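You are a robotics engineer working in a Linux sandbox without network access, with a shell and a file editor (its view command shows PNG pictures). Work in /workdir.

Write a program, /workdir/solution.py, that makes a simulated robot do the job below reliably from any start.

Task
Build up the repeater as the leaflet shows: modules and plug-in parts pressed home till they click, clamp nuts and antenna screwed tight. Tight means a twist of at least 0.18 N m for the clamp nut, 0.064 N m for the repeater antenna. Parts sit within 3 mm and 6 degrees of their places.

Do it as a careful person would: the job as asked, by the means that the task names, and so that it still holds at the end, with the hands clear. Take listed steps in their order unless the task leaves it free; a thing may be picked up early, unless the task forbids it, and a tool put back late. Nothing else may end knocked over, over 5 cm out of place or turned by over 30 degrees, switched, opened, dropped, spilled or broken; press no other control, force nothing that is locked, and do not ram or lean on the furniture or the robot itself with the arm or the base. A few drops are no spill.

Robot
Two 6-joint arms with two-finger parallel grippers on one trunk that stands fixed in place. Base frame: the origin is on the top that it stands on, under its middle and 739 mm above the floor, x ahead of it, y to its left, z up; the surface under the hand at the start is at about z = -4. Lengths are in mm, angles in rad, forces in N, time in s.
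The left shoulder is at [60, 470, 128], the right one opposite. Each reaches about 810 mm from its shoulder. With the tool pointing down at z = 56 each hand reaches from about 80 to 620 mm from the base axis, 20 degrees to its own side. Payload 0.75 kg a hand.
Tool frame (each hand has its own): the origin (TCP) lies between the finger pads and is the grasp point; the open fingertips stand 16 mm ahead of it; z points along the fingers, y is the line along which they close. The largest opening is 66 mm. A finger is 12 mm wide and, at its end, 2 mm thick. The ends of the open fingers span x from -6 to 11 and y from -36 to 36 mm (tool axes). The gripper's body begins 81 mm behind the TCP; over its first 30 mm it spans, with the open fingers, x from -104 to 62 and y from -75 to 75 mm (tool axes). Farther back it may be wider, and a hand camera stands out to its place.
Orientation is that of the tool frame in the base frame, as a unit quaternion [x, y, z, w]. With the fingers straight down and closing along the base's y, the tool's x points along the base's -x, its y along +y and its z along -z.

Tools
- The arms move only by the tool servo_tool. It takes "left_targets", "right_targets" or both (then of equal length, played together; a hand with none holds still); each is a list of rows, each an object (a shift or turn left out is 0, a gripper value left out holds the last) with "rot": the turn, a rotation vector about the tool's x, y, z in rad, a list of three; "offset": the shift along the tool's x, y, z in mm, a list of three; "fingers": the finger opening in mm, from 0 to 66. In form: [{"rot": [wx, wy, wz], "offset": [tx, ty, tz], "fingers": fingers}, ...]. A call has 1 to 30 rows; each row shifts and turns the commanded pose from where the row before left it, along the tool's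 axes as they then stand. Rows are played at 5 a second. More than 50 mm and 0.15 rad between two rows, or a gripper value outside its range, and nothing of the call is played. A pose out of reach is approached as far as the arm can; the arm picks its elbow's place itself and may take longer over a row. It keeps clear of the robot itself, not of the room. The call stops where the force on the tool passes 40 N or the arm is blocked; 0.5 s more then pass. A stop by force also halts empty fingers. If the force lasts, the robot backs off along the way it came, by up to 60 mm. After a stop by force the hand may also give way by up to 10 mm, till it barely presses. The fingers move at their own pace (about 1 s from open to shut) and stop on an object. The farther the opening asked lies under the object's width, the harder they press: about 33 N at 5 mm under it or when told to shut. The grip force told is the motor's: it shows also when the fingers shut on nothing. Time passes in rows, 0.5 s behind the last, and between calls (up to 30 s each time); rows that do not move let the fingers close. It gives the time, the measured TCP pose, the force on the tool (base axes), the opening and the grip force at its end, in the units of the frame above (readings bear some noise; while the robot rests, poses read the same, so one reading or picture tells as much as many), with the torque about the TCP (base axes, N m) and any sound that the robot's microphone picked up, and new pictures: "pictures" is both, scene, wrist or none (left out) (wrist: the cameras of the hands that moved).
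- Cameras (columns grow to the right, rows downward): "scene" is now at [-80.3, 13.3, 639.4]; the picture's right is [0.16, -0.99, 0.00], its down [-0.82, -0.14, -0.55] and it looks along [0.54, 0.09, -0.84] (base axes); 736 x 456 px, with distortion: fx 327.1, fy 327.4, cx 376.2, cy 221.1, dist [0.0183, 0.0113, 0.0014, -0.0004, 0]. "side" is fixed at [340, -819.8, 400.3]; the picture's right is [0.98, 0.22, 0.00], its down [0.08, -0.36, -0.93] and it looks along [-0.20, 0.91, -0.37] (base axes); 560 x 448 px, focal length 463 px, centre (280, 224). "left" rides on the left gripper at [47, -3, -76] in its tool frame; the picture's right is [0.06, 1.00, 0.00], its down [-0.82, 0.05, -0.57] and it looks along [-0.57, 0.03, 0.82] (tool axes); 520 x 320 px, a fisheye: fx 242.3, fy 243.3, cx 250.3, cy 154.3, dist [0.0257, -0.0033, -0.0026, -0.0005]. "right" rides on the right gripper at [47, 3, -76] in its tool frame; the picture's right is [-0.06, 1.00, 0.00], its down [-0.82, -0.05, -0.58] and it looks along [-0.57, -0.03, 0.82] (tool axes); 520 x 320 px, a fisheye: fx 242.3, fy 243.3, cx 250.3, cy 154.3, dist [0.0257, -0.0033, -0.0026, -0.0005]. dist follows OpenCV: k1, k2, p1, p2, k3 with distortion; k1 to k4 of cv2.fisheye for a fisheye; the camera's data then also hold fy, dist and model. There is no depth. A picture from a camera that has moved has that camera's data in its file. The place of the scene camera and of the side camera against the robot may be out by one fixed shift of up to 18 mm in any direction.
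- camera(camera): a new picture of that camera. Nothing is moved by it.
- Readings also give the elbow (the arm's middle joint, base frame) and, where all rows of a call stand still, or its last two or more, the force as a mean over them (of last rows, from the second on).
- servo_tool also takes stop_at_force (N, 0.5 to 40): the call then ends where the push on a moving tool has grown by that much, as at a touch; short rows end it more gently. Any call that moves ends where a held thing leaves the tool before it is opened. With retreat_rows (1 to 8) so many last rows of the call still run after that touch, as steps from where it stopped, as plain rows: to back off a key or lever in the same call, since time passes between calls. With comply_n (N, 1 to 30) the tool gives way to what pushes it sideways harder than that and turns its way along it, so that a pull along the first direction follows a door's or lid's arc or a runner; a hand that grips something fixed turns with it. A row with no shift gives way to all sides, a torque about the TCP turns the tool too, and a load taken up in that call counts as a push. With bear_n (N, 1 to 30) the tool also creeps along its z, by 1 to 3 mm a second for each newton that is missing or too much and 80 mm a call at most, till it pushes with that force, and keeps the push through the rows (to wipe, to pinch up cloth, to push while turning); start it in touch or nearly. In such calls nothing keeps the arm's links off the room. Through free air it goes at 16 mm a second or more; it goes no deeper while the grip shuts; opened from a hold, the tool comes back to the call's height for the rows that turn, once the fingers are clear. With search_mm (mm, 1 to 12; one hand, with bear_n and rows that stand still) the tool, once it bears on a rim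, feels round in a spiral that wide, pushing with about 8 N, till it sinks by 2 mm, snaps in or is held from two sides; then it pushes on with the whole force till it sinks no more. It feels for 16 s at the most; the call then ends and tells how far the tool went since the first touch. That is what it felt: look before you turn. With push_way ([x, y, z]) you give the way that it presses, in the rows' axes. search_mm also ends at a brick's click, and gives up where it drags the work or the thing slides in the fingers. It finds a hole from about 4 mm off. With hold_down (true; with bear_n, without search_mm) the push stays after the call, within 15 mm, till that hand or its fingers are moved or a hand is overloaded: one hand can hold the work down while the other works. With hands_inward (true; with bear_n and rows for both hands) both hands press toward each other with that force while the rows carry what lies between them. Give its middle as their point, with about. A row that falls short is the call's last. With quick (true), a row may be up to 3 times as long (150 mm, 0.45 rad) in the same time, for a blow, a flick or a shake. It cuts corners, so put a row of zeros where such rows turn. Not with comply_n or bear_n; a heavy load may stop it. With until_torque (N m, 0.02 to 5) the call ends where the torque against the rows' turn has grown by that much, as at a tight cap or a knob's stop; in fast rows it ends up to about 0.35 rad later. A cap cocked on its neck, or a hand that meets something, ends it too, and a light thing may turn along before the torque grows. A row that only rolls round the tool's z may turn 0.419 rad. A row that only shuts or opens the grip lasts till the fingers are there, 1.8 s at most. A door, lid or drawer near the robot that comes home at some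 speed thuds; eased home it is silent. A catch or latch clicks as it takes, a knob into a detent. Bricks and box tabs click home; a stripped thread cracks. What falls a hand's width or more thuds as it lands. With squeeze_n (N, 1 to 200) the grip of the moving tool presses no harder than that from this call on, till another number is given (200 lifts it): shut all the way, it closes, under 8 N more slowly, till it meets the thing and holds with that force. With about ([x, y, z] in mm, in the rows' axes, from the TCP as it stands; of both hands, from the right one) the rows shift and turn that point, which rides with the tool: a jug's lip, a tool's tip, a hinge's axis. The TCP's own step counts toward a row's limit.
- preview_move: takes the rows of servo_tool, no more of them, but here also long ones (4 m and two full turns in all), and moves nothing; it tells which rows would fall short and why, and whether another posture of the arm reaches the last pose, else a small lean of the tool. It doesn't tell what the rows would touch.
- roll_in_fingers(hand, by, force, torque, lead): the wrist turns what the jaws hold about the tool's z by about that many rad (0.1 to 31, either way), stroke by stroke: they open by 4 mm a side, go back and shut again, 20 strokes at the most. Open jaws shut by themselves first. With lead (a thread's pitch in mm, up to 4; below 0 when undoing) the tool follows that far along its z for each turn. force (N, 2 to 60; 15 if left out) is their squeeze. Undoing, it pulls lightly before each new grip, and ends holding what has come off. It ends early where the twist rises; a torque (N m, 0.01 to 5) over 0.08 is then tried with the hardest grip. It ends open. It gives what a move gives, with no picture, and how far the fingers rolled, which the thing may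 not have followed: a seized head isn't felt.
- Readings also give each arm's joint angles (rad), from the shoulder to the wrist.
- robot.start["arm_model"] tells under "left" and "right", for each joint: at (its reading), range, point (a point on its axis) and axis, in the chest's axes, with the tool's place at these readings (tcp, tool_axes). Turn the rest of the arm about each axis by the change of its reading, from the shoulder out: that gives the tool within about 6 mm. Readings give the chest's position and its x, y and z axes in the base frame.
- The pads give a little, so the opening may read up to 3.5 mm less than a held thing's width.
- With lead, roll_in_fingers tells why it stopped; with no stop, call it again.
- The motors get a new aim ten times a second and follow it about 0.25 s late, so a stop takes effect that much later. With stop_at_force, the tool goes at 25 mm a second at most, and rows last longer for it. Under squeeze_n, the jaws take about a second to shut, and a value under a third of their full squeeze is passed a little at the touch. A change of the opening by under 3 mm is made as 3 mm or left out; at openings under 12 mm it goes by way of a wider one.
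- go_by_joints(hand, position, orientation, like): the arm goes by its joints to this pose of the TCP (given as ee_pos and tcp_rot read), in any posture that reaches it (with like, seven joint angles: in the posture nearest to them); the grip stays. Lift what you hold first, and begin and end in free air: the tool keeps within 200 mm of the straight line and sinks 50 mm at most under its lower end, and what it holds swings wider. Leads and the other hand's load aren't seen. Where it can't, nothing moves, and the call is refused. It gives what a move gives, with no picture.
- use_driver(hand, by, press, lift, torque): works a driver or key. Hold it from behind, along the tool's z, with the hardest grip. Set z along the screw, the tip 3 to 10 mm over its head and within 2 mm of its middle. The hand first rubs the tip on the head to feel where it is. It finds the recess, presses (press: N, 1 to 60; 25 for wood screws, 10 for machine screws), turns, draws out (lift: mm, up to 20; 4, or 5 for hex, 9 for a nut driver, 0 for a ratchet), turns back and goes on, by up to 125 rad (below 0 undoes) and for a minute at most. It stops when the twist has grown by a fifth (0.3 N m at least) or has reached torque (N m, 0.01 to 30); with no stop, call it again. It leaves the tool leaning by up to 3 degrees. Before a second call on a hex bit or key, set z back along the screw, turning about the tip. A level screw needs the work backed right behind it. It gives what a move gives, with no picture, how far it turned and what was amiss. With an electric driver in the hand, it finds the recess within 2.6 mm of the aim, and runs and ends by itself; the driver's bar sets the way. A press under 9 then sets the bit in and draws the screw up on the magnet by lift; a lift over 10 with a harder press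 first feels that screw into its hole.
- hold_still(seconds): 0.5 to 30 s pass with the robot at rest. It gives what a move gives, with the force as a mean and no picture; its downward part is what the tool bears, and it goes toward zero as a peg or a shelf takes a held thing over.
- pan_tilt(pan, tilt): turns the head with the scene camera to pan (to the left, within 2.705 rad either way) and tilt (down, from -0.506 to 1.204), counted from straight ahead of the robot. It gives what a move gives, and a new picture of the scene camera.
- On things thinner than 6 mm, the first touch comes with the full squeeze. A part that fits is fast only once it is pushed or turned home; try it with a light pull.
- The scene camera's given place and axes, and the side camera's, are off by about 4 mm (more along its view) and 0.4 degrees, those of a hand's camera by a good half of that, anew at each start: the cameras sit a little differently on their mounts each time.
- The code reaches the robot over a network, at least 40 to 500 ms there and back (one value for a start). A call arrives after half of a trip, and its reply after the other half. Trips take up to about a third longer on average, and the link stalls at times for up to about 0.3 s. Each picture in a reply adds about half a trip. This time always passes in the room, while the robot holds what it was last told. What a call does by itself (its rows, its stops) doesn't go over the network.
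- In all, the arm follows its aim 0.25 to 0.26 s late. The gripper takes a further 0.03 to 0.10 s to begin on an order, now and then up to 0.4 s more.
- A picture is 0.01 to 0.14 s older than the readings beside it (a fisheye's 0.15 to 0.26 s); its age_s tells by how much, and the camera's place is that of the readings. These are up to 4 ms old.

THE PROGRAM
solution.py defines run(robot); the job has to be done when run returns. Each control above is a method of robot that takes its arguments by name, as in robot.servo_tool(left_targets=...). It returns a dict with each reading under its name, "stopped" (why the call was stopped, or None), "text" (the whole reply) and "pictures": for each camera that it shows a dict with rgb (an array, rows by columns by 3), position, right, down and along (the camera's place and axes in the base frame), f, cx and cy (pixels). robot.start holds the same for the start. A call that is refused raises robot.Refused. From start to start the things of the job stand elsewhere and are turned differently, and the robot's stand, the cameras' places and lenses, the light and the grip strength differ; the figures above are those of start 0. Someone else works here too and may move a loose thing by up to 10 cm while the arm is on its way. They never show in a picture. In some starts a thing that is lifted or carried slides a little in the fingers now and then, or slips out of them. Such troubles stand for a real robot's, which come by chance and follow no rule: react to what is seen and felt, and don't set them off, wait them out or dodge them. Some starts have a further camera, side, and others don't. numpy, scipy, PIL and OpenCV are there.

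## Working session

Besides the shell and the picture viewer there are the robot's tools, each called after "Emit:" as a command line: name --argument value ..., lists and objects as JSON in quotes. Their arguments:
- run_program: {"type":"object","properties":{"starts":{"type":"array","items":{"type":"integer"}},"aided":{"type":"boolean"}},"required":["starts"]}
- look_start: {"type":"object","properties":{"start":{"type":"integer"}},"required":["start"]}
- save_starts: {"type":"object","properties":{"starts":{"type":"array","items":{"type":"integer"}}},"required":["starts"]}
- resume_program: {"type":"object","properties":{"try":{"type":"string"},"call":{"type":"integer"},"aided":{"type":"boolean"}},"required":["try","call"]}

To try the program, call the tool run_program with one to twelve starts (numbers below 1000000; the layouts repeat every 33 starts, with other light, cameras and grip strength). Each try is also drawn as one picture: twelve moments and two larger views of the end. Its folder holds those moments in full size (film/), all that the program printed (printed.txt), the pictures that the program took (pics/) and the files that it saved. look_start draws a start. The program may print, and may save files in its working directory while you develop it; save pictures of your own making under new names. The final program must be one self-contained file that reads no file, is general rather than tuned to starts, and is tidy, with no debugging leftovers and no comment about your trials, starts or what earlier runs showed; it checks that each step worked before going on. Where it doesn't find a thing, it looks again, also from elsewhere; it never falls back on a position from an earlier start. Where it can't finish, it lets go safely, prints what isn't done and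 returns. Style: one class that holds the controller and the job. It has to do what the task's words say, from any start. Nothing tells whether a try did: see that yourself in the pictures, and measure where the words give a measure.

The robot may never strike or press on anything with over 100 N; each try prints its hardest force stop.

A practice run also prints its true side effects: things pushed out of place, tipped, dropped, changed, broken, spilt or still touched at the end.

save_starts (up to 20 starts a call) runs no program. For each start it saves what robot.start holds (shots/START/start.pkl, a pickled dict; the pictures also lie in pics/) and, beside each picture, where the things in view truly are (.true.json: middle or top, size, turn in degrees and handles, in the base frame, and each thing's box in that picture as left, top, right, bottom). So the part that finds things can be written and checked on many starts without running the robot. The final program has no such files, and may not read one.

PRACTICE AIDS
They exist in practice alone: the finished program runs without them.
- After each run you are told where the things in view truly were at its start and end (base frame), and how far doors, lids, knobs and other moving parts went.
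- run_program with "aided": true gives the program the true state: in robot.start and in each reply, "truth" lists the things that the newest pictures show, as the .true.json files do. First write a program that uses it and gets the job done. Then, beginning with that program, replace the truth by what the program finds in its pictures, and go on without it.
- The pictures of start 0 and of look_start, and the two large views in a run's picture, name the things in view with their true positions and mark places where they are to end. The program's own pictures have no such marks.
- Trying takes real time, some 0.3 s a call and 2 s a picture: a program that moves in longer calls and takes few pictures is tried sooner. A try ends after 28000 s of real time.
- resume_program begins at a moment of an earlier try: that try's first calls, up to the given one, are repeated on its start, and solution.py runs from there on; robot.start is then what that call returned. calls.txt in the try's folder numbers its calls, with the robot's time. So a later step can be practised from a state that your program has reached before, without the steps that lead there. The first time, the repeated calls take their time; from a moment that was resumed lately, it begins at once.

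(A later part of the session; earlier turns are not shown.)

```bash
cd /workdir && cat src/p5_kit* src/p5b_find*
```

```text
def pinches(frame, width, points, angles, depths, final=True, cost=0.0):
    """Grasps that close along a frame's y, come from its z turned by an angle, and reach a depth past a point.

    Each row holds the tool's pose in the part's frame, the width, a cost and whether the part can be
    seated from it. Earlier points and depths are preferred.
    """
    rows = []
    for (i, point), angle, (k, depth), flip in itertools.product(enumerate(points), angles, enumerate(depths), (0, np.pi)):
        pose = shift(*point) @ frame @ turn("y", np.pi + angle * DEG) @ turn("z", flip) @ shift(*(depth * EZ - FINGER_TIP))
        rows.append(np.r_[pose.ravel(), width, cost + 0.35 * i + 0.3 * k, final])
    return np.array(rows)


def fits_hand(shape, rows):
    """Which grasps keep the hand off the part, and the fingertips too when it stands off."""
    poses, body = rows[:, :16].reshape(-1, 4, 4), [(shape, np.eye(4))]
    return ((clearance(balls_at(poses, HAND_BALLS), body) > 8)
            & (clearance(balls_at(poses, finger_balls(rows[0, 16] + 4)), body) > 1)
            & (clearance(balls_at(poses @ shift(z=-STANDOFF), finger_balls(0)), body) > 6))


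STANDOFF = 48.0
ACROSS_X, ACROSS_Y, ACROSS_Z = turn("z", np.pi / 2), np.eye(4), turn("x", np.pi / 2)
UPRIGHT, UPSIDE_DOWN = np.eye(4), turn("x", np.pi)
ON_BACK, ON_FRONT = turn("x", -np.pi / 2), turn("x", np.pi / 2)
ON_LEFT, ON_RIGHT = turn("y", -np.pi / 2), turn("y", np.pi / 2)


# By kind: how proud of its seat a part stands till it is made fast, how far it may tilt there,
# and from which side, in its own frame, a camera best sees how it lies.
KINDS = {"module": (11, 0.06, (1, 1.3, 1)), "bar": (2, 0.05, (0.3, 0.5, 1)), "nut": (6, 0.15, (0.4, 0.4, 1)),
         "link": (2, 0.2, (0.5, 1, 0.5)), "fuse": (4.5, 0.4, (0.5, 1, 0.5)), "crystal": (2, 0.25, (0.5, 1, 0.5)),
         "knob": (2, 0.2, (0.5, 0.5, 1)), "key": (4, 0.15, (0.5, 1, 0.7)), "antenna": (3.5, 0.1, (1, 1, 1))}


def part_of(name, kind, paint, shape, seat, depth, grasps, rests, turns, spots=()):
    """A part of the kit: its seat in the chassis's frame, how deep it goes in, and in how many turns it looks alike."""
    low, high = np.min(shape.boxes, (0, 1)), np.max(shape.boxes, (0, 1))
    corners = np.array(list(itertools.product(*zip(low, high))))
    skin = np.array(list(itertools.product(*(np.linspace(a, b, int((b - a) / 16) + 2) for a, b in zip(low, high)))))
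    middle, grasps = (low + high) / 2, np.vstack([rows[fits_hand(shape, rows)] for rows in grasps])
    slant = np.arccos(unit(place(grasps[:, :16].reshape(-1, 4, 4), HAND_CAMERA))[:, 2]) / DEG
    views = 0.04 * np.maximum(abs(slant - 34) - 16, 0) + 5 * (slant > 55)
    proud, tilt, side = KINDS[kind]
    return Record(
        proud=proud, tilt=tilt, sides=np.array(list(itertools.product((-1, 1), repeat=3))) * side,
        lift=75.0 if kind == "module" else 40.0,
        name=name, kind=kind, paint=paint, model=shape, seat=shift(*seat), depth=depth, spots=np.reshape(spots, (-1, 7)),
        middle=middle, size=high - low, top=high[2], balls=np.c_[skin, np.zeros(len(skin))],
        rests=[shift(z=-place(rest, corners - middle)[:, 2].min()) @ rest @ shift(*-middle) for rest in rests],
        twins=turn("z", np.arange(turns) * 2 * np.pi / turns),
        grasps=Record(poses=grasps[:, :16].reshape(-1, 4, 4), widths=grasps[:, 16], costs=grasps[:, 17],
                      final=grasps[:, 18] > 0, views=views),
        stands=[], holder=None, pose=None, seated=False, ruled_out=[])


def module(name, paint, slot):
    body = block(32, 119.3, 2.5, 59.9, paint, 0.9)
    body.edges = body.edges[body.edges[:, 8] > -0.5]
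    at_foot = body.edges[:, 11] < -0.5
    body.edges[at_foot, 9:12] = -body.edges[at_foot, 6:9]
    body.boxes = solid((-16, -60, 0), (16, 60, 60)).boxes
    pieces = [body, oblong(at(0, 32.7, 60), 24.8, 6.3, "dark"), oblong(at(0, -60, 46.1), 29.8, 9.3, "light", up=EZ)]
    pieces += [disc(at(x, -60, z), 4, "light", EZ) for x in (-11, 11) for z in (34.1, 55)]
    pieces += [oblong(at(16 * side, 0, 30), 70.2, 30.3, "light", side * EY, EZ) for side in (-1, 1)]
    pieces += [disc(at(x, LINK_Y, 60), 5.3, "dark") for x in (-9, 9) if abs(BAYS[paint] + x) < 80]
    pieces += [oblong(at(0, FRONT_Y, 60), *slot, "dark"),
               rod(4.3, 60, 70, "light", y=REAR_Y) if paint == "green" else oblong(at(0, REAR_Y, 60), *slot, "dark")]
    spots = [(x, 60 * side, z, 0, side, 0, side) for x in (-8, -4, 0, 4, 8) for z in (44, 48) for side in (-1, 1)]
    spots += [(x, y, 30 + 30 * side, 0, 0, side, side) for x in (-8, 8) for y in (-38, -25, 0, 25, 42) for side in (-1, 1)]
    grasps = [pinches(ACROSS_X, 32, [(0, 0, 42), (0, -18, 42), (0, 18, 42)], range(-180, 180, 10), [3]),
              pinches(ACROSS_Z, 60, [(0, -4, 30), (0, -30, 30), (0, 34, 30)], range(0, 360, 10), [3, -4], final=False)]
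    return part_of(name, "module", paint, model(*pieces), (BAYS[paint], -0.3, BAY_FLOOR), 25.3, grasps,
                   [ON_LEFT, ON_RIGHT, UPRIGHT, UPSIDE_DOWN, ON_BACK, ON_FRONT], 1, spots)


def plug(name, kind, paint, shape, x, y, body, depth):
    """A flat plug-in part; its frame lies under the middle of its body."""
    width, thickness, height = body
    span = height if kind == "link" else height + depth
    grasps = [pinches(ACROSS_X, width, [(0, 0, height - d) for d in (11, 8.5, 6)], np.arange(-135, 136, 7.5), [4, 2, 0]),
              pinches(ACROSS_Y, thickness, [(0, 0, height - 12)], range(-30, 31, 15), [0], cost=0.3),
              pinches(ACROSS_Z, span, [(0, 0, height - span / 2)], range(0, 360, 15), [3, 1], final=False, cost=1.5)]
    part = part_of(name, kind, paint, shape, (x, y, MODULE_TOP), depth, grasps, [ON_BACK, ON_LEFT, UPSIDE_DOWN], 2)
    part.rests, part.stands = part.rests[:1], part.rests[1:] + [UPRIGHT]
    return part


def on_faces(thickness, z, width, height, paint):
    """Print or trim on both faces of a flat part."""
    return [oblong(at(0, side * thickness / 2, z), width, height, paint, -side * EX, EZ) for side in (-1, 1)]


def link(name, paint, x):
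    shape = model(weighted(block(43.8, 11.7, 0, 19.8, paint, 2.3), 0.5 if paint == "dark" else 1),
                  *(weighted(rod(4.2, -9.7, 0, "gold", x), 1.5) for x in (-17, 17)),
                  *on_faces(12.1, 11, 20, 6.4, "dark" if paint == "light" else "light"))
    return plug(name, "link", paint, shape, x, LINK_Y, (44, 12, 20), 10)


def fuse(name, y):
    shape = model(block(25.8, 9, 0, 19.9, "beige", 1), block(20.3, 3.7, -8, 1.5, "light", 1.5))
    return plug(name, "fuse", "beige", shape, BAYS["red"], y, (26, 9, 20), 8)


def crystal(name, paint, bay, y):
    shape = model(block(19.5, 10.3, -0.5, 23.4, paint, 2.5), *on_faces(11.4, 1, 20.7, 2.9, "light"),
                  block(12, 5.7, -8.4, 1, "gold", 1.5), solid((-10, -5.5, 0), (10, 5.5, 2)))
    return plug(name, "crystal", paint, shape, BAYS[bay], y, (20, 11, 24), 8)


def plan_key():
    shape = model(block(18, 9.2, 0, 34.2, "red", 2.5), block(12, 5.7, -8.4, 1, "gold", 1.5))
    part = plug("plan key", "key", "red", shape, BAYS["green"], FRONT_Y, (18, 9, 34), 8)
    part.holder = TRAY_AT + (90, -80, 0)
    return part


def knob():
    grasps = [pinches(ACROSS_X, 20, [(0, 0, 9)], np.arange(-180, 180, 7.5), [4, 1])]
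    return part_of("squelch knob", "knob", "dark", model(rod(19.1, 0, 17, "dark")), (BAYS["green"], REAR_Y, MODULE_TOP), 10,
                   grasps, [UPRIGHT, UPSIDE_DOWN, ON_BACK], 24)


def nut(name, x):
    shape = model(disc(at(0, 0, 14), 24.9, "any"), disc(at(0, 0, 14), 6, "dark"), disc(at(0, 0, 4), 24.9, "any", -EY),
                  disc(at(0, 0, 0), 13, "any", -EY), disc(at(0, 0, 0), 6, "dark", -EY),
                  solid((-12.5, -12.5, 4), (12.5, 12.5, 14)), solid((-6, -6, 0), (6, 6, 4)))
    grasps = [pinches(ACROSS_X, 25, [(0, 0, 9)], np.arange(-180, 180, 7.5), [3.5, 2, 0])]
    return part_of(name, "nut", "light", shape, (x, POST_Y, MODULE_TOP + 10), STUD_TOP - MODULE_TOP - 10, grasps,
                   [UPRIGHT, UPSIDE_DOWN, ON_BACK], 24)


def antenna():
    shape = model(rod(12.3, 12, 84, "dark"), rod(15, 0, 12, "dark"))
    grasps = [pinches(ACROSS_X, 12, [(0, 0, 60), (0, 0, 45)], range(-75, 76, 15), [3])]
    part = part_of("antenna", "antenna", "dark", shape, SOCKET, 3.5, grasps, [ON_BACK], 24)
    part.stands, part.holder = [shift(z=-12)], TRAY_AT + (90, 80, 0)
    return part


def clamp_bar():
    shape = model(oblong(at(0, 0, 10), 255.5, 15.4, "light"), solid((-128, -8, 0), (128, 8, 10)),
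                  *(disc(at(x, 0, 10), 6.6, "dark") for x in (-POST_X, POST_X)))
    grasps = [pinches(ACROSS_Y, 16, [(0, 0, 5), (-15, 0, 5), (15, 0, 5)], range(-30, 31, 10), [2.5, 1])]
    return part_of("clamp bar", "bar", "light", shape, (0, POST_Y, MODULE_TOP), STUD_TOP - MODULE_TOP, grasps, [UPRIGHT], 2)


LINK_Y, FRONT_Y, REAR_Y = -48, -16, 14


def kit():
    """The parts in the leaflet's order."""
    return [module("power module", "red", (21.4, 4.5)), module("receiver module", "blue", (12.7, 6.1)),
            module("control module", "green", (12.7, 6.1)), module("transmitter module", "yellow", (12.7, 6.1)),
            clamp_bar(), nut("left clamp nut", -POST_X), nut("right clamp nut", POST_X),
            link("orange link", "orange", -52), link("white link", "light", 0), link("black link", "dark", 52),
            fuse("rear fuse", REAR_Y), fuse("front fuse", FRONT_Y),
            crystal("teal crystal", "teal", "blue", REAR_Y), crystal("purple crystal", "purple", "blue", FRONT_Y),
            crystal("brown crystal", "brown", "yellow", REAR_Y), crystal("pink crystal", "pink", "yellow", FRONT_Y),
            knob(), plan_key(), antenna()]


RESTING, LEANING = np.array([3, 3, 0.9, 0.01, 0.01, 0.08]), np.array([3, 3, 5, 0.2, 0.2, 0.1])
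GRID = 4.0


def glance(view, shape, pose, reach, hiders=(), plane=(EX, EY)):
    """Slides a model in a plane by up to the reach; gives the best agreement with the picture, and its pose."""
    line = outline(sight_of(view, shape, pose, hiders=hiders))
    if len(line.pixels) < 8:
        return 0.0, pose
    pitch = 2.0 / np.median(norm(line.flow[:, 0, :3]))
    steps = np.arange(-int(reach / pitch), int(reach / pitch) + 1) * pitch
    slides = np.stack(np.meshgrid(steps, steps), -1).reshape(-1, 2) @ plane
    skip = 1 + len(line.pixels) // 90
    scores = agreement(view, line, np.tensordot(slides @ view.pose[:3, :3], line.flow[::skip, :, :3], (1, 2)), skip)
    return scores.max() / (line.weights.sum() + 3) * line.unhidden ** 0.5, shift(*slides[scores.argmax()]) @ pose


def markings(views, part, pose, hiders):
    """How well the painted and the bare spots bear out a module's front and its top, each from -1 to 1."""
    points, normals = place(pose, part.spots[:, :3]), part.spots[:, 3:6] @ pose[:3, :3].T
    votes, counts, bare, axes = 0, 1, chroma((100, 96, 88)), abs(part.spots[:, 4:6])
    for view in views:
        pixels, eye = pixels_of(view, points), view.pose[:3, 3]
        seen = (dot(unit(eye - points), normals) > 0.25) & lookup(view.clear, pixels) & unhidden(eye, points, hiders)
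        strength = ((chroma(sample(view.rgb, pixels[None])[0]) - bare) / (chroma(PAINTS[part.paint]) - bare)).real
        votes += seen * np.clip((strength - 0.23) / 0.14, -1, 1) * part.spots[:, 6] @ axes
        counts += seen @ axes
    return votes / counts


def plainness(views, part, pose):
    """How well the ends of a nut or knob bear out a pose, from -1 to 1: the top is plain, the underside is not."""
    nutlike, votes = part.kind == "nut", [0.0]
    radii, levels, limit = (np.arange(4.8, 10.6, 0.4), (4, 14), 0.05) if nutlike else (np.arange(-6, 7, 3), (0, 17), 0.65)
    spokes = np.outer(np.exp(np.arange(32) * np.pi / 16 * 1j), radii)
    for view in views:
        facing = unit(place(inverse(pose), view.pose[:3, 3]) - part.middle)[2]
        points = place(pose, np.dstack([spokes.real, spokes.imag, np.full(spokes.shape, levels[int(facing > 0)])]))
        level = np.log(sample(view.rgb, pixels_of(view, points)).reshape(8, 4, -1, 3).mean((1, 3)) + 8)
        ripple = np.median((level[:, 4:] + level[:, :-4] - 2 * level[:, 2:-2]).max(1))
        if abs(facing) > 0.55:
            votes.append(np.sign(facing) * np.clip(2 - 2 * ripple / limit, -1, 0.3 if nutlike and abs(facing) > 0.95 else 0.8))
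    return max(votes, key=abs)


def credit(view, part, pose, hiders):
    """How far a fit is to be believed: less where the paint within its outline is wrong or much is hidden."""
    line = outline(sight_of(view, part.model, pose, hiders=hiders))
    own = np.isin(line.paints, [PAINT_NAMES.index(part.paint), PAINT_NAMES.index("any")])
    if not own.any():
        return 0.0
    inset = np.clip(2.5 * norm(line.flow[own, :1, :3]), 1.5, 4)
    found = chroma(sample(view.rgb, (line.pixels[own] - inset * line.normals[own])[None])[0])
    if PAINTS[part.paint] is None:
        return min(1, 0.3 + np.mean(abs(found) < 0.085)) * line.unhidden ** 0.6
    ratio = found / chroma(PAINTS[part.paint])
    return min(1, 0.3 + 1.4 * np.mean((abs(np.angle(ratio)) < 0.2) & (abs(abs(ratio) - 0.9) < 0.55))) * line.unhidden ** 0.2


def refit(views, part, pose, spread, hiders=(), tries=2):
    """The part's pose near a guess; the spread is that of shifts of its middle and of turns about it."""
    middle, back = pose @ shift(*part.middle), shift(*-part.middle)

    def sights_at(x):
        errors = shift(*np.r_[x[6:], 0, 0, 0].reshape(-1, 3).T)
        return [sight_of(view, part.model, nudged(middle, x) @ back, error @ view.pose, hiders)
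                for view, error in zip(views, errors)]

    root = np.eye(3 + 3 * len(views))
    root[:6, :6] = np.diag(spread) if np.ndim(spread) == 1 else spread
    result = fit(sights_at, root, tries)
    result.pose = nudged(middle, result.x) @ back
    return result


def best_of(views, part, poses, reach, spread, hiders=(), plane=(EX, EY), unlikely=lambda pose: 0):
    """Fits from the few poses that look likeliest at a glance at the last view."""
    guesses = sorted((glance(views[-1], part.model, pose, reach, hiders, plane) for pose in poses),
                     key=lambda guess: unlikely(guess[1]) - guess[0])
    return [refit(views, part, pose, spread, hiders, 0) for _, pose in guesses[:3 + len(poses) // 15]]


def unsound(part, pose, supports):
    """Whether the part can't rest so: it reaches into the table, or nothing is near under its middle or both its ends."""
    skin, middle = place(pose, part.balls[:, :3]), place(pose, part.middle)
    under, lowest = np.r_[middle + (skin - middle) * 0.9, [middle]], skin[:, 2].min()
    borne = lowest - on_top(under, supports)[:, 2] < 6 + BAR_REST * (part.kind == "bar")
    sunk = any(shape is TABLE and lowest < frame[2, 3] - 3 for shape, frame in supports)
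    return sunk or not (borne[-1] or (borne[:-1] & borne[-2::-1]).any())


def propped(part, pose):
    """Poses in which the part leans on something with one of its four sides."""
    pivot = shift(*part.middle)
    poses = np.array([pose @ pivot @ turn("xyz"[axis], angle) @ inverse(pivot)
                      for axis in np.argsort(abs(pose[2, :3]))[:2] for angle in (-0.55, 0.55)])
    levels = place(np.r_[[pose], poses], part.balls[:, :3])[..., 2].min(1)
    return shift(z=0.8 * (levels[0] - levels[1:])) @ poses


def recognise(views, part, feet, reach, hiders=(), guesses=()):
    """The likeliest way for the part to rest near one of some points on its supports, or near a guess.

    The result's belief tells how well the pictures bear it out, and sure whether they tell its ends apart.
    """
    flips, poses = {"module": "xyz", "nut": "x", "knob": "x"}.get(part.kind, ""), []
    step = np.clip(0.045 * norm(views[-1].pose[:3, 3] - feet[0]) / part.size.max(), 0.05, 0.3)
    for foot, rest in itertools.product(feet, part.rests[::1 + (part.kind in ("module", "knob"))] + part.stands):
        turns = max(len(part.twins) if abs(rest[2, 2]) > 0.9 else 1, 2 if flips else 1)
        poses += list(shift(*foot) @ turn("z", np.arange(0, 6.28 / turns, step)) @ rest)

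    def unlikely(pose):
        return 0.15 * (part.holder is None and max(pose[2, :3] @ rest[2, :3] for rest in part.rests) < 0.7)

    def merit(result):
        result.belief = result.share * max(credit(view, part, result.pose, hiders) for view in views)
        result.belief *= 0.5 if unsound(part, result.pose, hiders) else 1
        return result.belief * result.sought.sum() / (result.sought.sum() + 4) - unlikely(result.pose)

    def ends(result):
        if part.kind == "module":
            return markings(views, part, result.pose, hiders)
        return np.full(2, plainness(views, part, result.pose))

    best = max(best_of(views, part, poses, reach, RESTING, hiders, unlikely=unlikely), key=merit)
    best = max(best, *(refit(views, part, pose, RESTING, hiders) for pose in (*guesses, best.pose)), key=merit)
    if 0.4 * (not guesses) < best.belief < 0.8:
        poses = [*guesses, best.pose, *(propped(part, best.pose) if guesses else ())]
        leaning = max((refit(views, part, pose, LEANING, hiders, 3) for pose in poses), key=merit)
        best = leaning if leaning.belief > best.belief + 0.12 else best
    if flips:
        pivot = shift(z=min(part.middle[2], 30))
        results = [best] + [refit(views, part, best.pose @ pivot @ turn(axis, np.pi) @ inverse(pivot), RESTING, hiders, 1)
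                            for axis in flips]
        best = max(results, key=lambda result: merit(result) + 0.15 * ends(result).sum())
    best.sure = (not flips or ends(best).min() > 0.45) and (len(views) > 1 or not unlikely(best.pose))
    return best


def on_top(points, supports):
    """The points, raised or lowered to the highest of the (model, pose) supports at each."""
    level = np.full(points.shape[:-1], -np.inf)
    for shape, pose in supports:
        own, flat = place(inverse(pose), points), np.argsort(abs(pose[2, :3]))[:2]
        for box in shape.boxes:
            over = ((own[..., flat] > box[0, flat]) & (own[..., flat] < box[1, flat])).all(-1)
            level[over] = np.maximum(level[over], place(pose, box)[:, 2].max())
    return np.concatenate([points[..., :2], level[..., None]], -1)


def lies_on(upper, lower):
    """Whether one part lies higher than another and reaches over it."""
    def overlaps(part, other):
        core = place(part.pose, part.middle + 0.75 * (part.balls[:, :3] - part.middle))
        return np.isfinite(on_top(core, [(other.model, other.pose)])[:, 2]).any()

    return (upper.pose is not None and lower.pose is not None
            and place(upper.pose, upper.middle)[2] > place(lower.pose, lower.middle)[2] + 2
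            and (overlaps(upper, lower) or overlaps(lower, upper)))


def drape(view, ground, hiders):
    """The view's colours on a grid of points, and how much each of them counts."""
    points = place(inverse(view.pose), ground)
    pixels = project(view, points)
    seen = lookup(view.clear, pixels) & (points[..., 2] > 0)
    seen[seen] = unhidden(view.pose[:3, 3], ground[seen], hiders)
    steepness = (view.pose[2, 3] - ground[..., 2]) / norm(points)
    return sample(view.rgb, pixels), np.float32(seen * np.maximum(steepness - 0.3, 0) * (300 / norm(points)) ** 2)


def paint_map(drapes, ground, paint):
    """How much each point of the grid stands out in the paint from its surroundings at the same height."""
    total, tiers = 0, np.rint(ground[..., 2] - ground[..., 2].min())
    gain = np.where((tiers == TRAY_AT[2]) & (paint == "light"), 4, 1)
    plain = PAINTS[paint] is None or paint in ("beige", "brown")
    for colours, weights in drapes:
        level = np.float32(likeness(colours, paint))
        for tier, limit in itertools.product(np.unique(tiers), (np.inf, 1, 0.5) if plain else ()):
            some = np.float32((tiers == tier) & (weights > 0) & (abs(level) < limit))
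            level -= (tiers == tier) * cv2.blur(level * some, (31, 31)) / (cv2.blur(some, (31, 31)) + 1e-4)
        greyness = np.clip(1.8 - 14 * abs(chroma(colours)), 0, 1) if PAINTS[paint] is None else 1
        total += weights * greyness * np.clip(gain * level, 0, 1.5)
    return total / (sum(weights for _, weights in drapes) + 0.01)


def blobs(image, part, count):
    """The cells of a paint map in which the part's footprint stands out most; longer streaks don't count."""
    width, length = np.sort(part.size)[1:] / 2 / GRID
    x, y = np.mgrid[(slice(-int(length) - 4, int(length) + 5),) * 2]
    yaws = np.arange(0, np.pi, min(0.2, 0.6 * width / length))[:, None, None]
    along, across = abs(x * np.cos(yaws) + y * np.sin(yaws)), abs(y * np.cos(yaws) - x * np.sin(yaws))
    image = image - np.max([cv2.morphologyEx(image, cv2.MORPH_OPEN, np.uint8(line))
                            for line in (along < length + 3.5) & (across < 0.5)], 0)
    score = np.zeros_like(image)
    for out in np.maximum(along - length, across - width):
        inner, ring = out < 0, (out > 1) & (out < 4)
        score = np.maximum(score, cv2.filter2D(image, -1, inner / inner.sum() - 0.8 * ring / ring.sum()))
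    peaks = np.argwhere((score == ndimage.maximum_filter(score, int(width + length) + 1)) & (score > 0.06))
    return peaks[np.argsort(-score[tuple(peaks.T)])[:count]]


def find_grip(view, part, tool, grips, expected):
    """How a part sits in the fingers, and whether it has left the grips that it had so far."""
    def merit(result):
        return result.found.sum() / (result.sought.sum() + 8)

    spread = np.kron(np.eye(2), tool[:3, :3]) * [1.5, 0.6, 1.5, 0.012, 0.02, 0.012]
    stays, grip = max(((refit([view], part, tool @ grip, spread), grip) for grip in grips),
                      key=lambda pair: merit(pair[0]) - 0.004 * pair[0].strain ** 2)
    if stays.share > expected - 0.08 and stays.strain < 2.5:
        return stays, False
    x, z, angle = (a.ravel() for a in np.meshgrid(range(-18, 19, 6), range(-12, 25, 6), np.arange(-24, 25, 8) * DEG))
    pivot = tool @ shift(*PAD)
    poses = pivot @ shift(x, 0, z) @ turn("y", angle) @ shift(*-PAD) @ grip
    poses = poses[(abs(place(inverse(poses), pivot[:3, 3]) - part.middle) < part.size / 2 + 7).all(1)]

    def unlikely(pose):
        step = step_of(inverse(pivot) @ pose @ inverse(grip) @ shift(*PAD))
        return 0.004 * norm(step[:3]) + (1.2 if part.kind == "knob" else 0.4) * norm(step[3:])

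    slid = best_of([view], part, poses, 3.5, spread * [2, 1, 2, 1, 2.5, 1], plane=tool[:3, :3:2].T, unlikely=unlikely)
    return max(stays, *slid, key=lambda result: merit(result) - unlikely(result.pose) + 0.03 * (result is stays)), True
```

```bash
cd /workdir && cat src/p6_class*
```

```text
# ---------------------------------------------------------------- the job

# What the pictures calibrate: the joints' zeros, the cameras' mounts, the bench's and the chassis's place.
ZEROS = {"left": slice(0, 6), "right": slice(6, 12)}
MOUNTS = {"left": slice(12, 18), "right": slice(18, 24)}
BENCH_PLACE, CHASSIS_PLACE = slice(24, 28), slice(28, 31)
FIRST_DOUBT = np.r_[[0.012, 0.012, 0.012, 0.035, 0.035, 0.035] * 2, [2, 2, 2, 0.004, 0.004, 0.004] * 2,
                    12, 12, 6, 0.04, 7, 7, 0.03]
DRIFT = np.r_[[0.0003] * 12, [0.03, 0.03, 0.03, 0.0001, 0.0001, 0.0001] * 2, 0.02, 0.02, 0.02, 0, 0.15, 0.15, 0.001]
OPEN, PICK_GAPE, SEAT_GAPE = 66.0, 12.0, 3.0
REGRASP, ATTEMPTS = 4.0, 8
LEVER = np.array([1, 1, 1, 150, 150, 150])
PLUGS = ("link", "fuse", "crystal", "knob", "key")
TORQUES, PITCH, STROKE = {"nut": 0.18, "antenna": 0.064}, 1.0, 5.3
# Points of the bench that each hand looks at in a survey, and its bearing in degrees.
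OUTLOOKS = {"right": [(330, -150, 0), (150, 30, 180), (300, 160, 120), (420, 10, 90)],
            "left": [(60, -150, 0), (20, 80, 180), (-60, 0, -90), (-150, -140, -90), (-280, 80, -60), (-450, 0, 0)]}


class RepeaterJob:
    """Drives the robot and builds the repeater."""

    def __init__(self, robot):
        self.robot, self.reading = robot, robot.start
        self.state, self.doubt = np.zeros(len(FIRST_DOUBT)), np.diag(FIRST_DOUBT ** 2)
        self.aims = dict.fromkeys(HANDS)
        self.senses = {hand: np.zeros(6) for hand in HANDS}
        self.push, self.clicked, self.jolted = 0.0, False, set()
        self.goals, self.mounts, self.dice = {}, {}, np.random.default_rng(0)
        self.parts, self.pads = kit(), []
        self.held = self.grip = self.busy = None
        self.grips, self.shares = [], []

    # ------------------------------------------------------------ where things are

    def read_pose(self, hand):
        return pose_of(self.reading[f"{hand}_ee_pos"], Rotation.from_quat(self.reading[f"{hand}_tcp_rot"]).as_matrix())

    def joints(self, hand):
        return joints_for(hand, self.read_pose(hand)) + self.state[ZEROS[hand]]

    def tool(self, hand):
        return tool_at(hand, self.joints(hand))

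    def opening(self, hand):
        return self.reading[f"{hand}_grip_width"]

    def bench(self, state=None):
        x, y, z, yaw = (self.state if state is None else state)[BENCH_PLACE]
        return shift(x, y, z) @ turn("z", yaw)

    def chassis(self, state=None):
        x, y, yaw = (self.state if state is None else state)[CHASSIS_PLACE]
        return self.bench(state) @ shift(x, y) @ turn("z", yaw)

    def bodies(self, without=None):
        """Everything that stands in the way, as (model, pose) pairs."""
        bench = self.bench()
        fixed = [(shape, bench) for shape in (TABLE, TRAY, ROOM, OTHER_KIT)]
        fixed += [(CHASSIS, self.chassis()), (LEAFLET, bench @ LEAFLET_AT), (STAND, np.eye(4)), *ARM_BASES, *self.pads]
        return fixed + [(part.model, part.pose) for part in self.parts
                        if part.pose is not None and part is not without and part is not self.held]

    def hiders(self, without=None):
        """What may hide things from a camera, as (model, pose) pairs."""
        return [(CHASSIS, self.chassis()), (TRAY, self.bench()), (TABLE, shift(z=-3) @ self.bench()),
                *((shape, shift(z=-3) @ pose) for shape, pose in self.pads)] + [
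            (part.model, part.pose) for part in self.parts if part.pose is not None and part is not without]

    def own_room(self, hand, joints, width):
        """How much nearer to the arm's base the robot, which goes by its readings, would let the hand come."""
        tools = tool_at(hand, joints - self.state[ZEROS[hand]])
        return clearance(balls_at(tools, np.r_[HAND_BALLS, finger_balls(width)]), ARM_BASES, 40.0) - 10

    def room_at(self, hand, joints, width, bodies):
        """How much room the arm has at each of these joint angles; less than none where it would pick another posture."""
        _, fore, tool = arm_frames(hand, joints)
        balls = [balls_at(tool, np.r_[HAND_BALLS, finger_balls(width)]), balls_at(fore, FOREARM_BALLS)]
        if self.held:
            balls.append(balls_at(tool @ self.grip, self.held.balls))
        room = np.minimum(clearance(np.concatenate(balls, -2), bodies), self.own_room(hand, joints, width))
        return np.where(abs(joints_for(hand, tool) - joints).max(-1) < 0.01, room, -99)

    # ------------------------------------------------------------ moving

    def play(self, hand, path, fingers=None, push=0.0, **options):
        """Moves along true joint angles, one row each, and ends pushing down with about this force."""
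        if self.aims[hand] is None:
            self.take_aim(hand)
        rows = []
        for goal, self.push in zip(path, np.linspace(self.push, push, len(path) + 1)[1:]):
            self.senses[hand] = np.clip(self.senses[hand] + (goal - self.goals[hand]) / 0.0007, -1, 1)
            self.goals[hand] = goal
            for pose in between(self.aims[hand], self.aim_for(hand, goal), 49, 0.148):
                step = step_of(inverse(self.aims[hand]) @ pose)
                if norm(step[:3]) < 0.6 and norm(step[3:]) < 0.006:
                    rows.append({})
                else:
                    rows.append({"offset": step[:3].tolist(), "rot": step[3:].tolist()})
                    self.aims[hand] = pose
        if fingers is not None:
            rows[0]["fingers"] = float(fingers)
        chunks = np.array_split(rows, (len(rows) + 29) // 30)
        for chunk in chunks:
            extra = options if chunk is chunks[-1] else {**options, "pictures": "none"}
            self.command("servo_tool", **{f"{hand}_targets": list(chunk)}, **extra)
            if self.reading["stopped"]:
                raise RuntimeError(self.reading["stopped"])
            if "out of reach" in self.reading["text"]:
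                self.jolted.add(hand)
                if norm(self.lag(hand) * LEVER) > 10 + push:
                    self.take_aim(hand)
                    raise RuntimeError("out of reach")

    def command(self, control, **arguments):
        """Calls a control and keeps its reply. After a stop the commanded poses are the measured ones."""
        self.reading = getattr(self.robot, control)(**arguments)
        self.clicked |= any("heard" in line and ("snap" in line or "click" in line)
                            for line in self.reading["text"].splitlines())
        if self.reading["stopped"]:
            self.push, self.jolted = 0.0, set(HANDS)
            for hand in HANDS:
                self.aims[hand], self.goals[hand] = self.read_pose(hand), self.joints(hand)

    def aim_for(self, hand, goal):
        """The pose to command so that the joints, with their sag and friction, come to the goal."""
        sag = sag_of(hand, goal, self.push)
        trail = (FRICTION + FRICTION_SHARE * abs(sag)) * self.senses[hand]
        return tool_at(hand, goal - self.state[ZEROS[hand]] - sag + trail)

    def take_aim(self, hand):
        """Sets the commanded pose, from which rows count, to a known one."""
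        self.goals[hand], self.senses[hand] = self.joints(hand), np.zeros(6)
        aim = self.aims[hand] = self.aim_for(hand, self.goals[hand])
        self.jolted.discard(hand)
        self.command("go_by_joints", hand=hand, position=aim[:3, 3].tolist(), like=list(self.reading[f"{hand}_joint angles"]),
                     orientation=Rotation.from_matrix(aim[:3, :3]).as_quat().tolist())

    def lag(self, hand):
        """The step from the tool's goal to where it is."""
        return difference(self.tool(hand), tool_at(hand, self.goals[hand]))

    def trim(self, hand):
        """Learns from where a move through free air ended."""
        lag = self.lag(hand)
        self.aims[hand] = nudged(self.aims[hand], lag * np.clip(norm(lag * LEVER) / 7, 0.3, 0.9))
        if norm(lag * LEVER) > 9:
            self.jolted.add(hand)

    def settle(self, hand):
        """Brings the tool nearer to its goal, from a little above it, if it has come to rest off it."""
        goal = tool_at(hand, self.goals[hand])
        for _ in range(2):
            if 2.5 < norm(self.lag(hand)[:3]) < 10:
                self.glide(hand, shift(z=4 + max(self.lag(hand)[2], 0)) @ goal, 3, 2)
                self.trim(hand)
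                self.glide(hand, goal, 3, 2)
        if norm(self.lag(hand)[:3]) > 5:
            raise RuntimeError("the fingers are blocked")

    def route(self, hand, goal):
        """The shortest free path of joint angles to the goal, by way of some postures around the straight one."""
        if joint_room(goal) < -0.1:
            raise RuntimeError("out of reach")
        ends, bodies, width = np.array([self.joints(hand), goal]), self.bodies(), self.opening(hand)
        tools = tool_at(hand, ends)
        ends = joints_for(hand, tools)
        rooms = self.room_at(hand, ends, width, bodies)

        def free(start, end):
            dense = np.linspace(start, end, 2 * len(joint_path(start, end)) + 1)
            away = norm(tool_at(hand, dense)[:, None, :3, 3] - tools[:, :3, 3])
            return (self.room_at(hand, dense, width, bodies) >= np.minimum((rooms - 1.5 + 0.15 * away).min(1), 15)).all()

        scatter = self.dice.random((3, 150, 6))
        near = ends[0] + scatter[0] * (goal - ends[0]) + scatter[1] - 0.5 + scatter[2, :, :1] * (0, -0.7, 0, 0, 0, 0)
        near = np.vstack([joints_for(hand, shift(z=z) @ tools) for z in (40, 90, 160)] + [PARKED, near])
        near = np.clip(near, JOINTS_LOW, JOINTS_HIGH)
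        stops = np.r_[ends, near[self.room_at(hand, near, width, bodies) > 8]]
        lengths, tested = rows_for(stops[:, None] - stops) + 3, set()
        for _ in range(400):
            before, way = csgraph.dijkstra(lengths, indices=1, return_predecessors=True)[1], [0]
            if before[0] < 0:
                break
            while way[-1] != 1:
                way.append(before[way[-1]])
            legs = list(zip(way, way[1:]))
            blocked = [(a, b) for a, b in legs if (a, b) not in tested and not free(stops[a], stops[b])]
            if not blocked:
                return np.vstack([[*joint_path(stops[a], stops[b]), stops[b]] for a, b in legs])
            tested.update(legs)
            for a, b in blocked:
                lengths[a, b] = lengths[b, a] = 0
        raise RuntimeError("no free way for the arm")

    def travel(self, hand, goal, **options):
        """Takes a hand to these joint angles, after the other one has made room."""
        if self.busy != hand:
            self.park()
        self.busy = hand
        if hand in self.jolted:
            self.take_aim(hand)
        self.play(hand, [*self.route(hand, goal), goal], **options)
        self.trim(hand)

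    def glide(self, hand, pose, stride=12, rests=0, **options):
        """Moves the tool straight to a pose, by the stride in each row."""
        path = joints_for(hand, between(tool_at(hand, self.goals[hand]), pose, stride))
        if joint_room(path).min() < -0.1:
            raise RuntimeError("out of reach")
        self.play(hand, [*path] + [path[-1]] * rests, **options)

    def relax(self, hand, push=0.0, goal=None, **options):
        """Lets the arm rest without strain where it is, or at joint angles nearby."""
        self.goals[hand], self.senses[hand] = self.joints(hand) if goal is None else goal, np.zeros(6)
        self.play(hand, [self.goals[hand]] * 2, push=push, **options)

    def fingers(self, hand, width, **options):
        self.command("servo_tool", **{f"{hand}_targets": [{"fingers": float(width)}, {}]}, **options)

    # ------------------------------------------------------------ seeing

    def camera_of(self, view, state, jitter=np.zeros(6)):
        """The true pose of a view's camera by a calibration."""
        if view.hand is None:
            return nudged(view.given, jitter)
        tool = tool_at(view.hand, view.joints + state[ZEROS[view.hand]] + jitter)
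        return tool @ nudged(self.mounts[view.hand], state[MOUNTS[view.hand]])

    def last_view(self, camera):
        """The view of the last reply, with the robot's own parts marked as not clear."""
        view = make_view(self.reading["pictures"][camera])
        view.hand, view.given = camera if camera in HANDS else None, view.pose
        if view.hand:
            view.joints = joints_for(camera, self.read_pose(camera))
            view.pose = self.camera_of(view, self.state)
            if self.held:
                self.held.pose = self.tool(camera) @ self.grip
            corners = place(inverse(view.pose) @ self.tool(camera), finger_corners(self.opening(camera), FINGER[:, 0]))
            cover(view, np.concatenate([corners[:, 1:], corners[:, :-1]], 2).reshape(-1, 8, 3), 3)
        return view

    def register(self, view, tries=3):
        """Finds the view's true pose by the chassis and the tray, and learns from it."""
        size = len(self.state)
        self.doubt = self.doubt + np.diag(DRIFT ** 2)
        root = np.diag(np.r_[np.zeros(size), [0.0008] * 6 if view.hand else [7, 7, 7, 0.007, 0.007, 0.007]])
        root[:size, :size] = np.linalg.cholesky(self.doubt)
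        hiders = self.hiders()
        modules = [(part, self.hiders(part)) for part in self.parts if part.seated and part.kind == "module"]

        def sights_at(x):
            state = self.state + x[:size]
            camera, chassis = self.camera_of(view, state, x[size:]), self.chassis(state)
            return [sight_of(view, CHASSIS, chassis, camera, hiders[1:]),
                    sight_of(view, TRAY, self.bench(state), camera, hiders[:1] + hiders[2:]),
                    *(sight_of(view, part.model, chassis @ part.seat, camera, others) for part, others in modules)]

        result = fit(sights_at, root, tries)
        good = result.share > 0.55 and result.found.sum() > 40
        if good:
            self.state, self.doubt = self.state + result.x[:size], result.cov[:size, :size]
            view.pose = self.camera_of(view, self.state, result.x[size:])
            for part in self.parts:
                part.pose = self.chassis() @ part.seat if part.seated else part.pose
        return good

    def find_mounts(self):
        """Finds where each hand's camera sits by the fingers in its first picture."""
        for hand in HANDS:
            view = make_view(self.reading["pictures"][hand])
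            mount = self.mounts[hand] = inverse(self.read_pose(hand)) @ view.pose
            fingers, own = fingers_model(self.opening(hand)), MOUNTS[hand]
            result = fit(lambda x: [sight_of(view, fingers, np.eye(4), nudged(mount, x))], FIRST_DOUBT[own])
            if result.share > 0.6:
                self.state[own], self.doubt[own, own] = result.x, result.cov

    def find_bench(self, view):
        """Finds the dark chassis beside the light tray."""
        x, y = np.meshgrid(np.arange(-160, 441, 4), np.arange(-120, 121, 4))
        pattern = np.float32((abs(x - TRAY_AT[0]) < 120) & (abs(y - TRAY_AT[1]) < 105)) - 0.4 * ((abs(x) < 135) & (abs(y) < 75))
        xs, ys, guesses = np.arange(-700, 900, 4), np.arange(0, 760, 4), []
        for yaw in np.arange(-120, -59, 3) * DEG:
            frame = shift(z=20) @ turn("z", yaw)
            scores = cv2.matchTemplate(plan_of(view, frame, xs, ys)[0].mean(2), np.float32(pattern), cv2.TM_CCOEFF_NORMED)
            guesses += [(scores[j, i], *place(frame, at(xs[i] + 160, ys[j] + 120, -25)), yaw)
                        for j, i in np.argwhere(scores == ndimage.maximum_filter(scores, 15))]
        for _, *self.state[BENCH_PLACE] in sorted(guesses, reverse=True)[:25]:
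            if self.register(view, 6):
                return True
        self.state[BENCH_PLACE] = 0
        return False

    def park(self):
        """Takes the arms out of the way."""
        for hand in HANDS:
            if hand not in self.goals:
                start = self.joints(hand)
                raised = start - (0, 0.2, 0, 0, 0, 0)
                self.play(hand, np.r_[joint_path(start, raised), joint_path(raised, PARKED)], fingers=OPEN)
        if self.busy:
            self.travel(self.busy, PARKED, fingers=OPEN)
            self.busy = None

    def look_at(self, hands, point, distance, side=EZ, bearing=None, without=None):
        """Takes a picture of a point, from as near to the given side as an arm can; None if none can."""
        yaw, pitch, roll, farther = (a.ravel() for a in np.meshgrid(
            np.arange(0, 360, 20) * DEG, np.arange(-72, 49, 12) * DEG, (-0.4, 0, 0.4), (0, 40, 90)))
        gaze, reach = at(-np.sin(20 * DEG), 0, np.cos(20 * DEG)), distance + farther
        poses = shift(*point) @ turn("z", yaw) @ turn("y", np.pi - pitch) @ turn("x", roll)
        sides = -poses[:, :3, :3] @ gaze
        poses = poses @ shift(*-(HAND_CAMERA + np.outer(reach, gaze)).T)
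        cost = 8 * norm(sides - unit(side)) + abs(roll) + 0.04 * farther + (0 if bearing is None else abs(wrap(yaw - bearing)))
        options, bodies = [], self.bodies()
        for hand in hands:
            joints = joints_for(hand, poses)
            costs = (cost + 0.3 * abs(joints - self.joints(hand)).sum(1) + 0.01 * norm(point - SHOULDERS[hand]))
            order = [k for k in np.argsort(costs) if joint_room(joints[k]) > 0]
            for batch in np.array_split(order, len(order) // 60 + 1) if order else ():
                rays = point + sides[batch, None] * np.linspace(15, reach[batch], 20).T[..., None]
                good = batch[(self.room_at(hand, joints[batch], OPEN, bodies) > 18)
                             & (clearance(np.concatenate([rays, 0 * rays[..., :1]], -1), self.bodies(without)) > 2)]
                if len(good):
                    options.append((costs[good[0]], hand, joints[good[0]]))
                    break
        if not options:
            return None
        _, hand, joints = min(options)
        self.travel(hand, joints, fingers=OPEN, pictures="wrist")
        view = self.last_view(hand)
        self.register(view)
        return view
```

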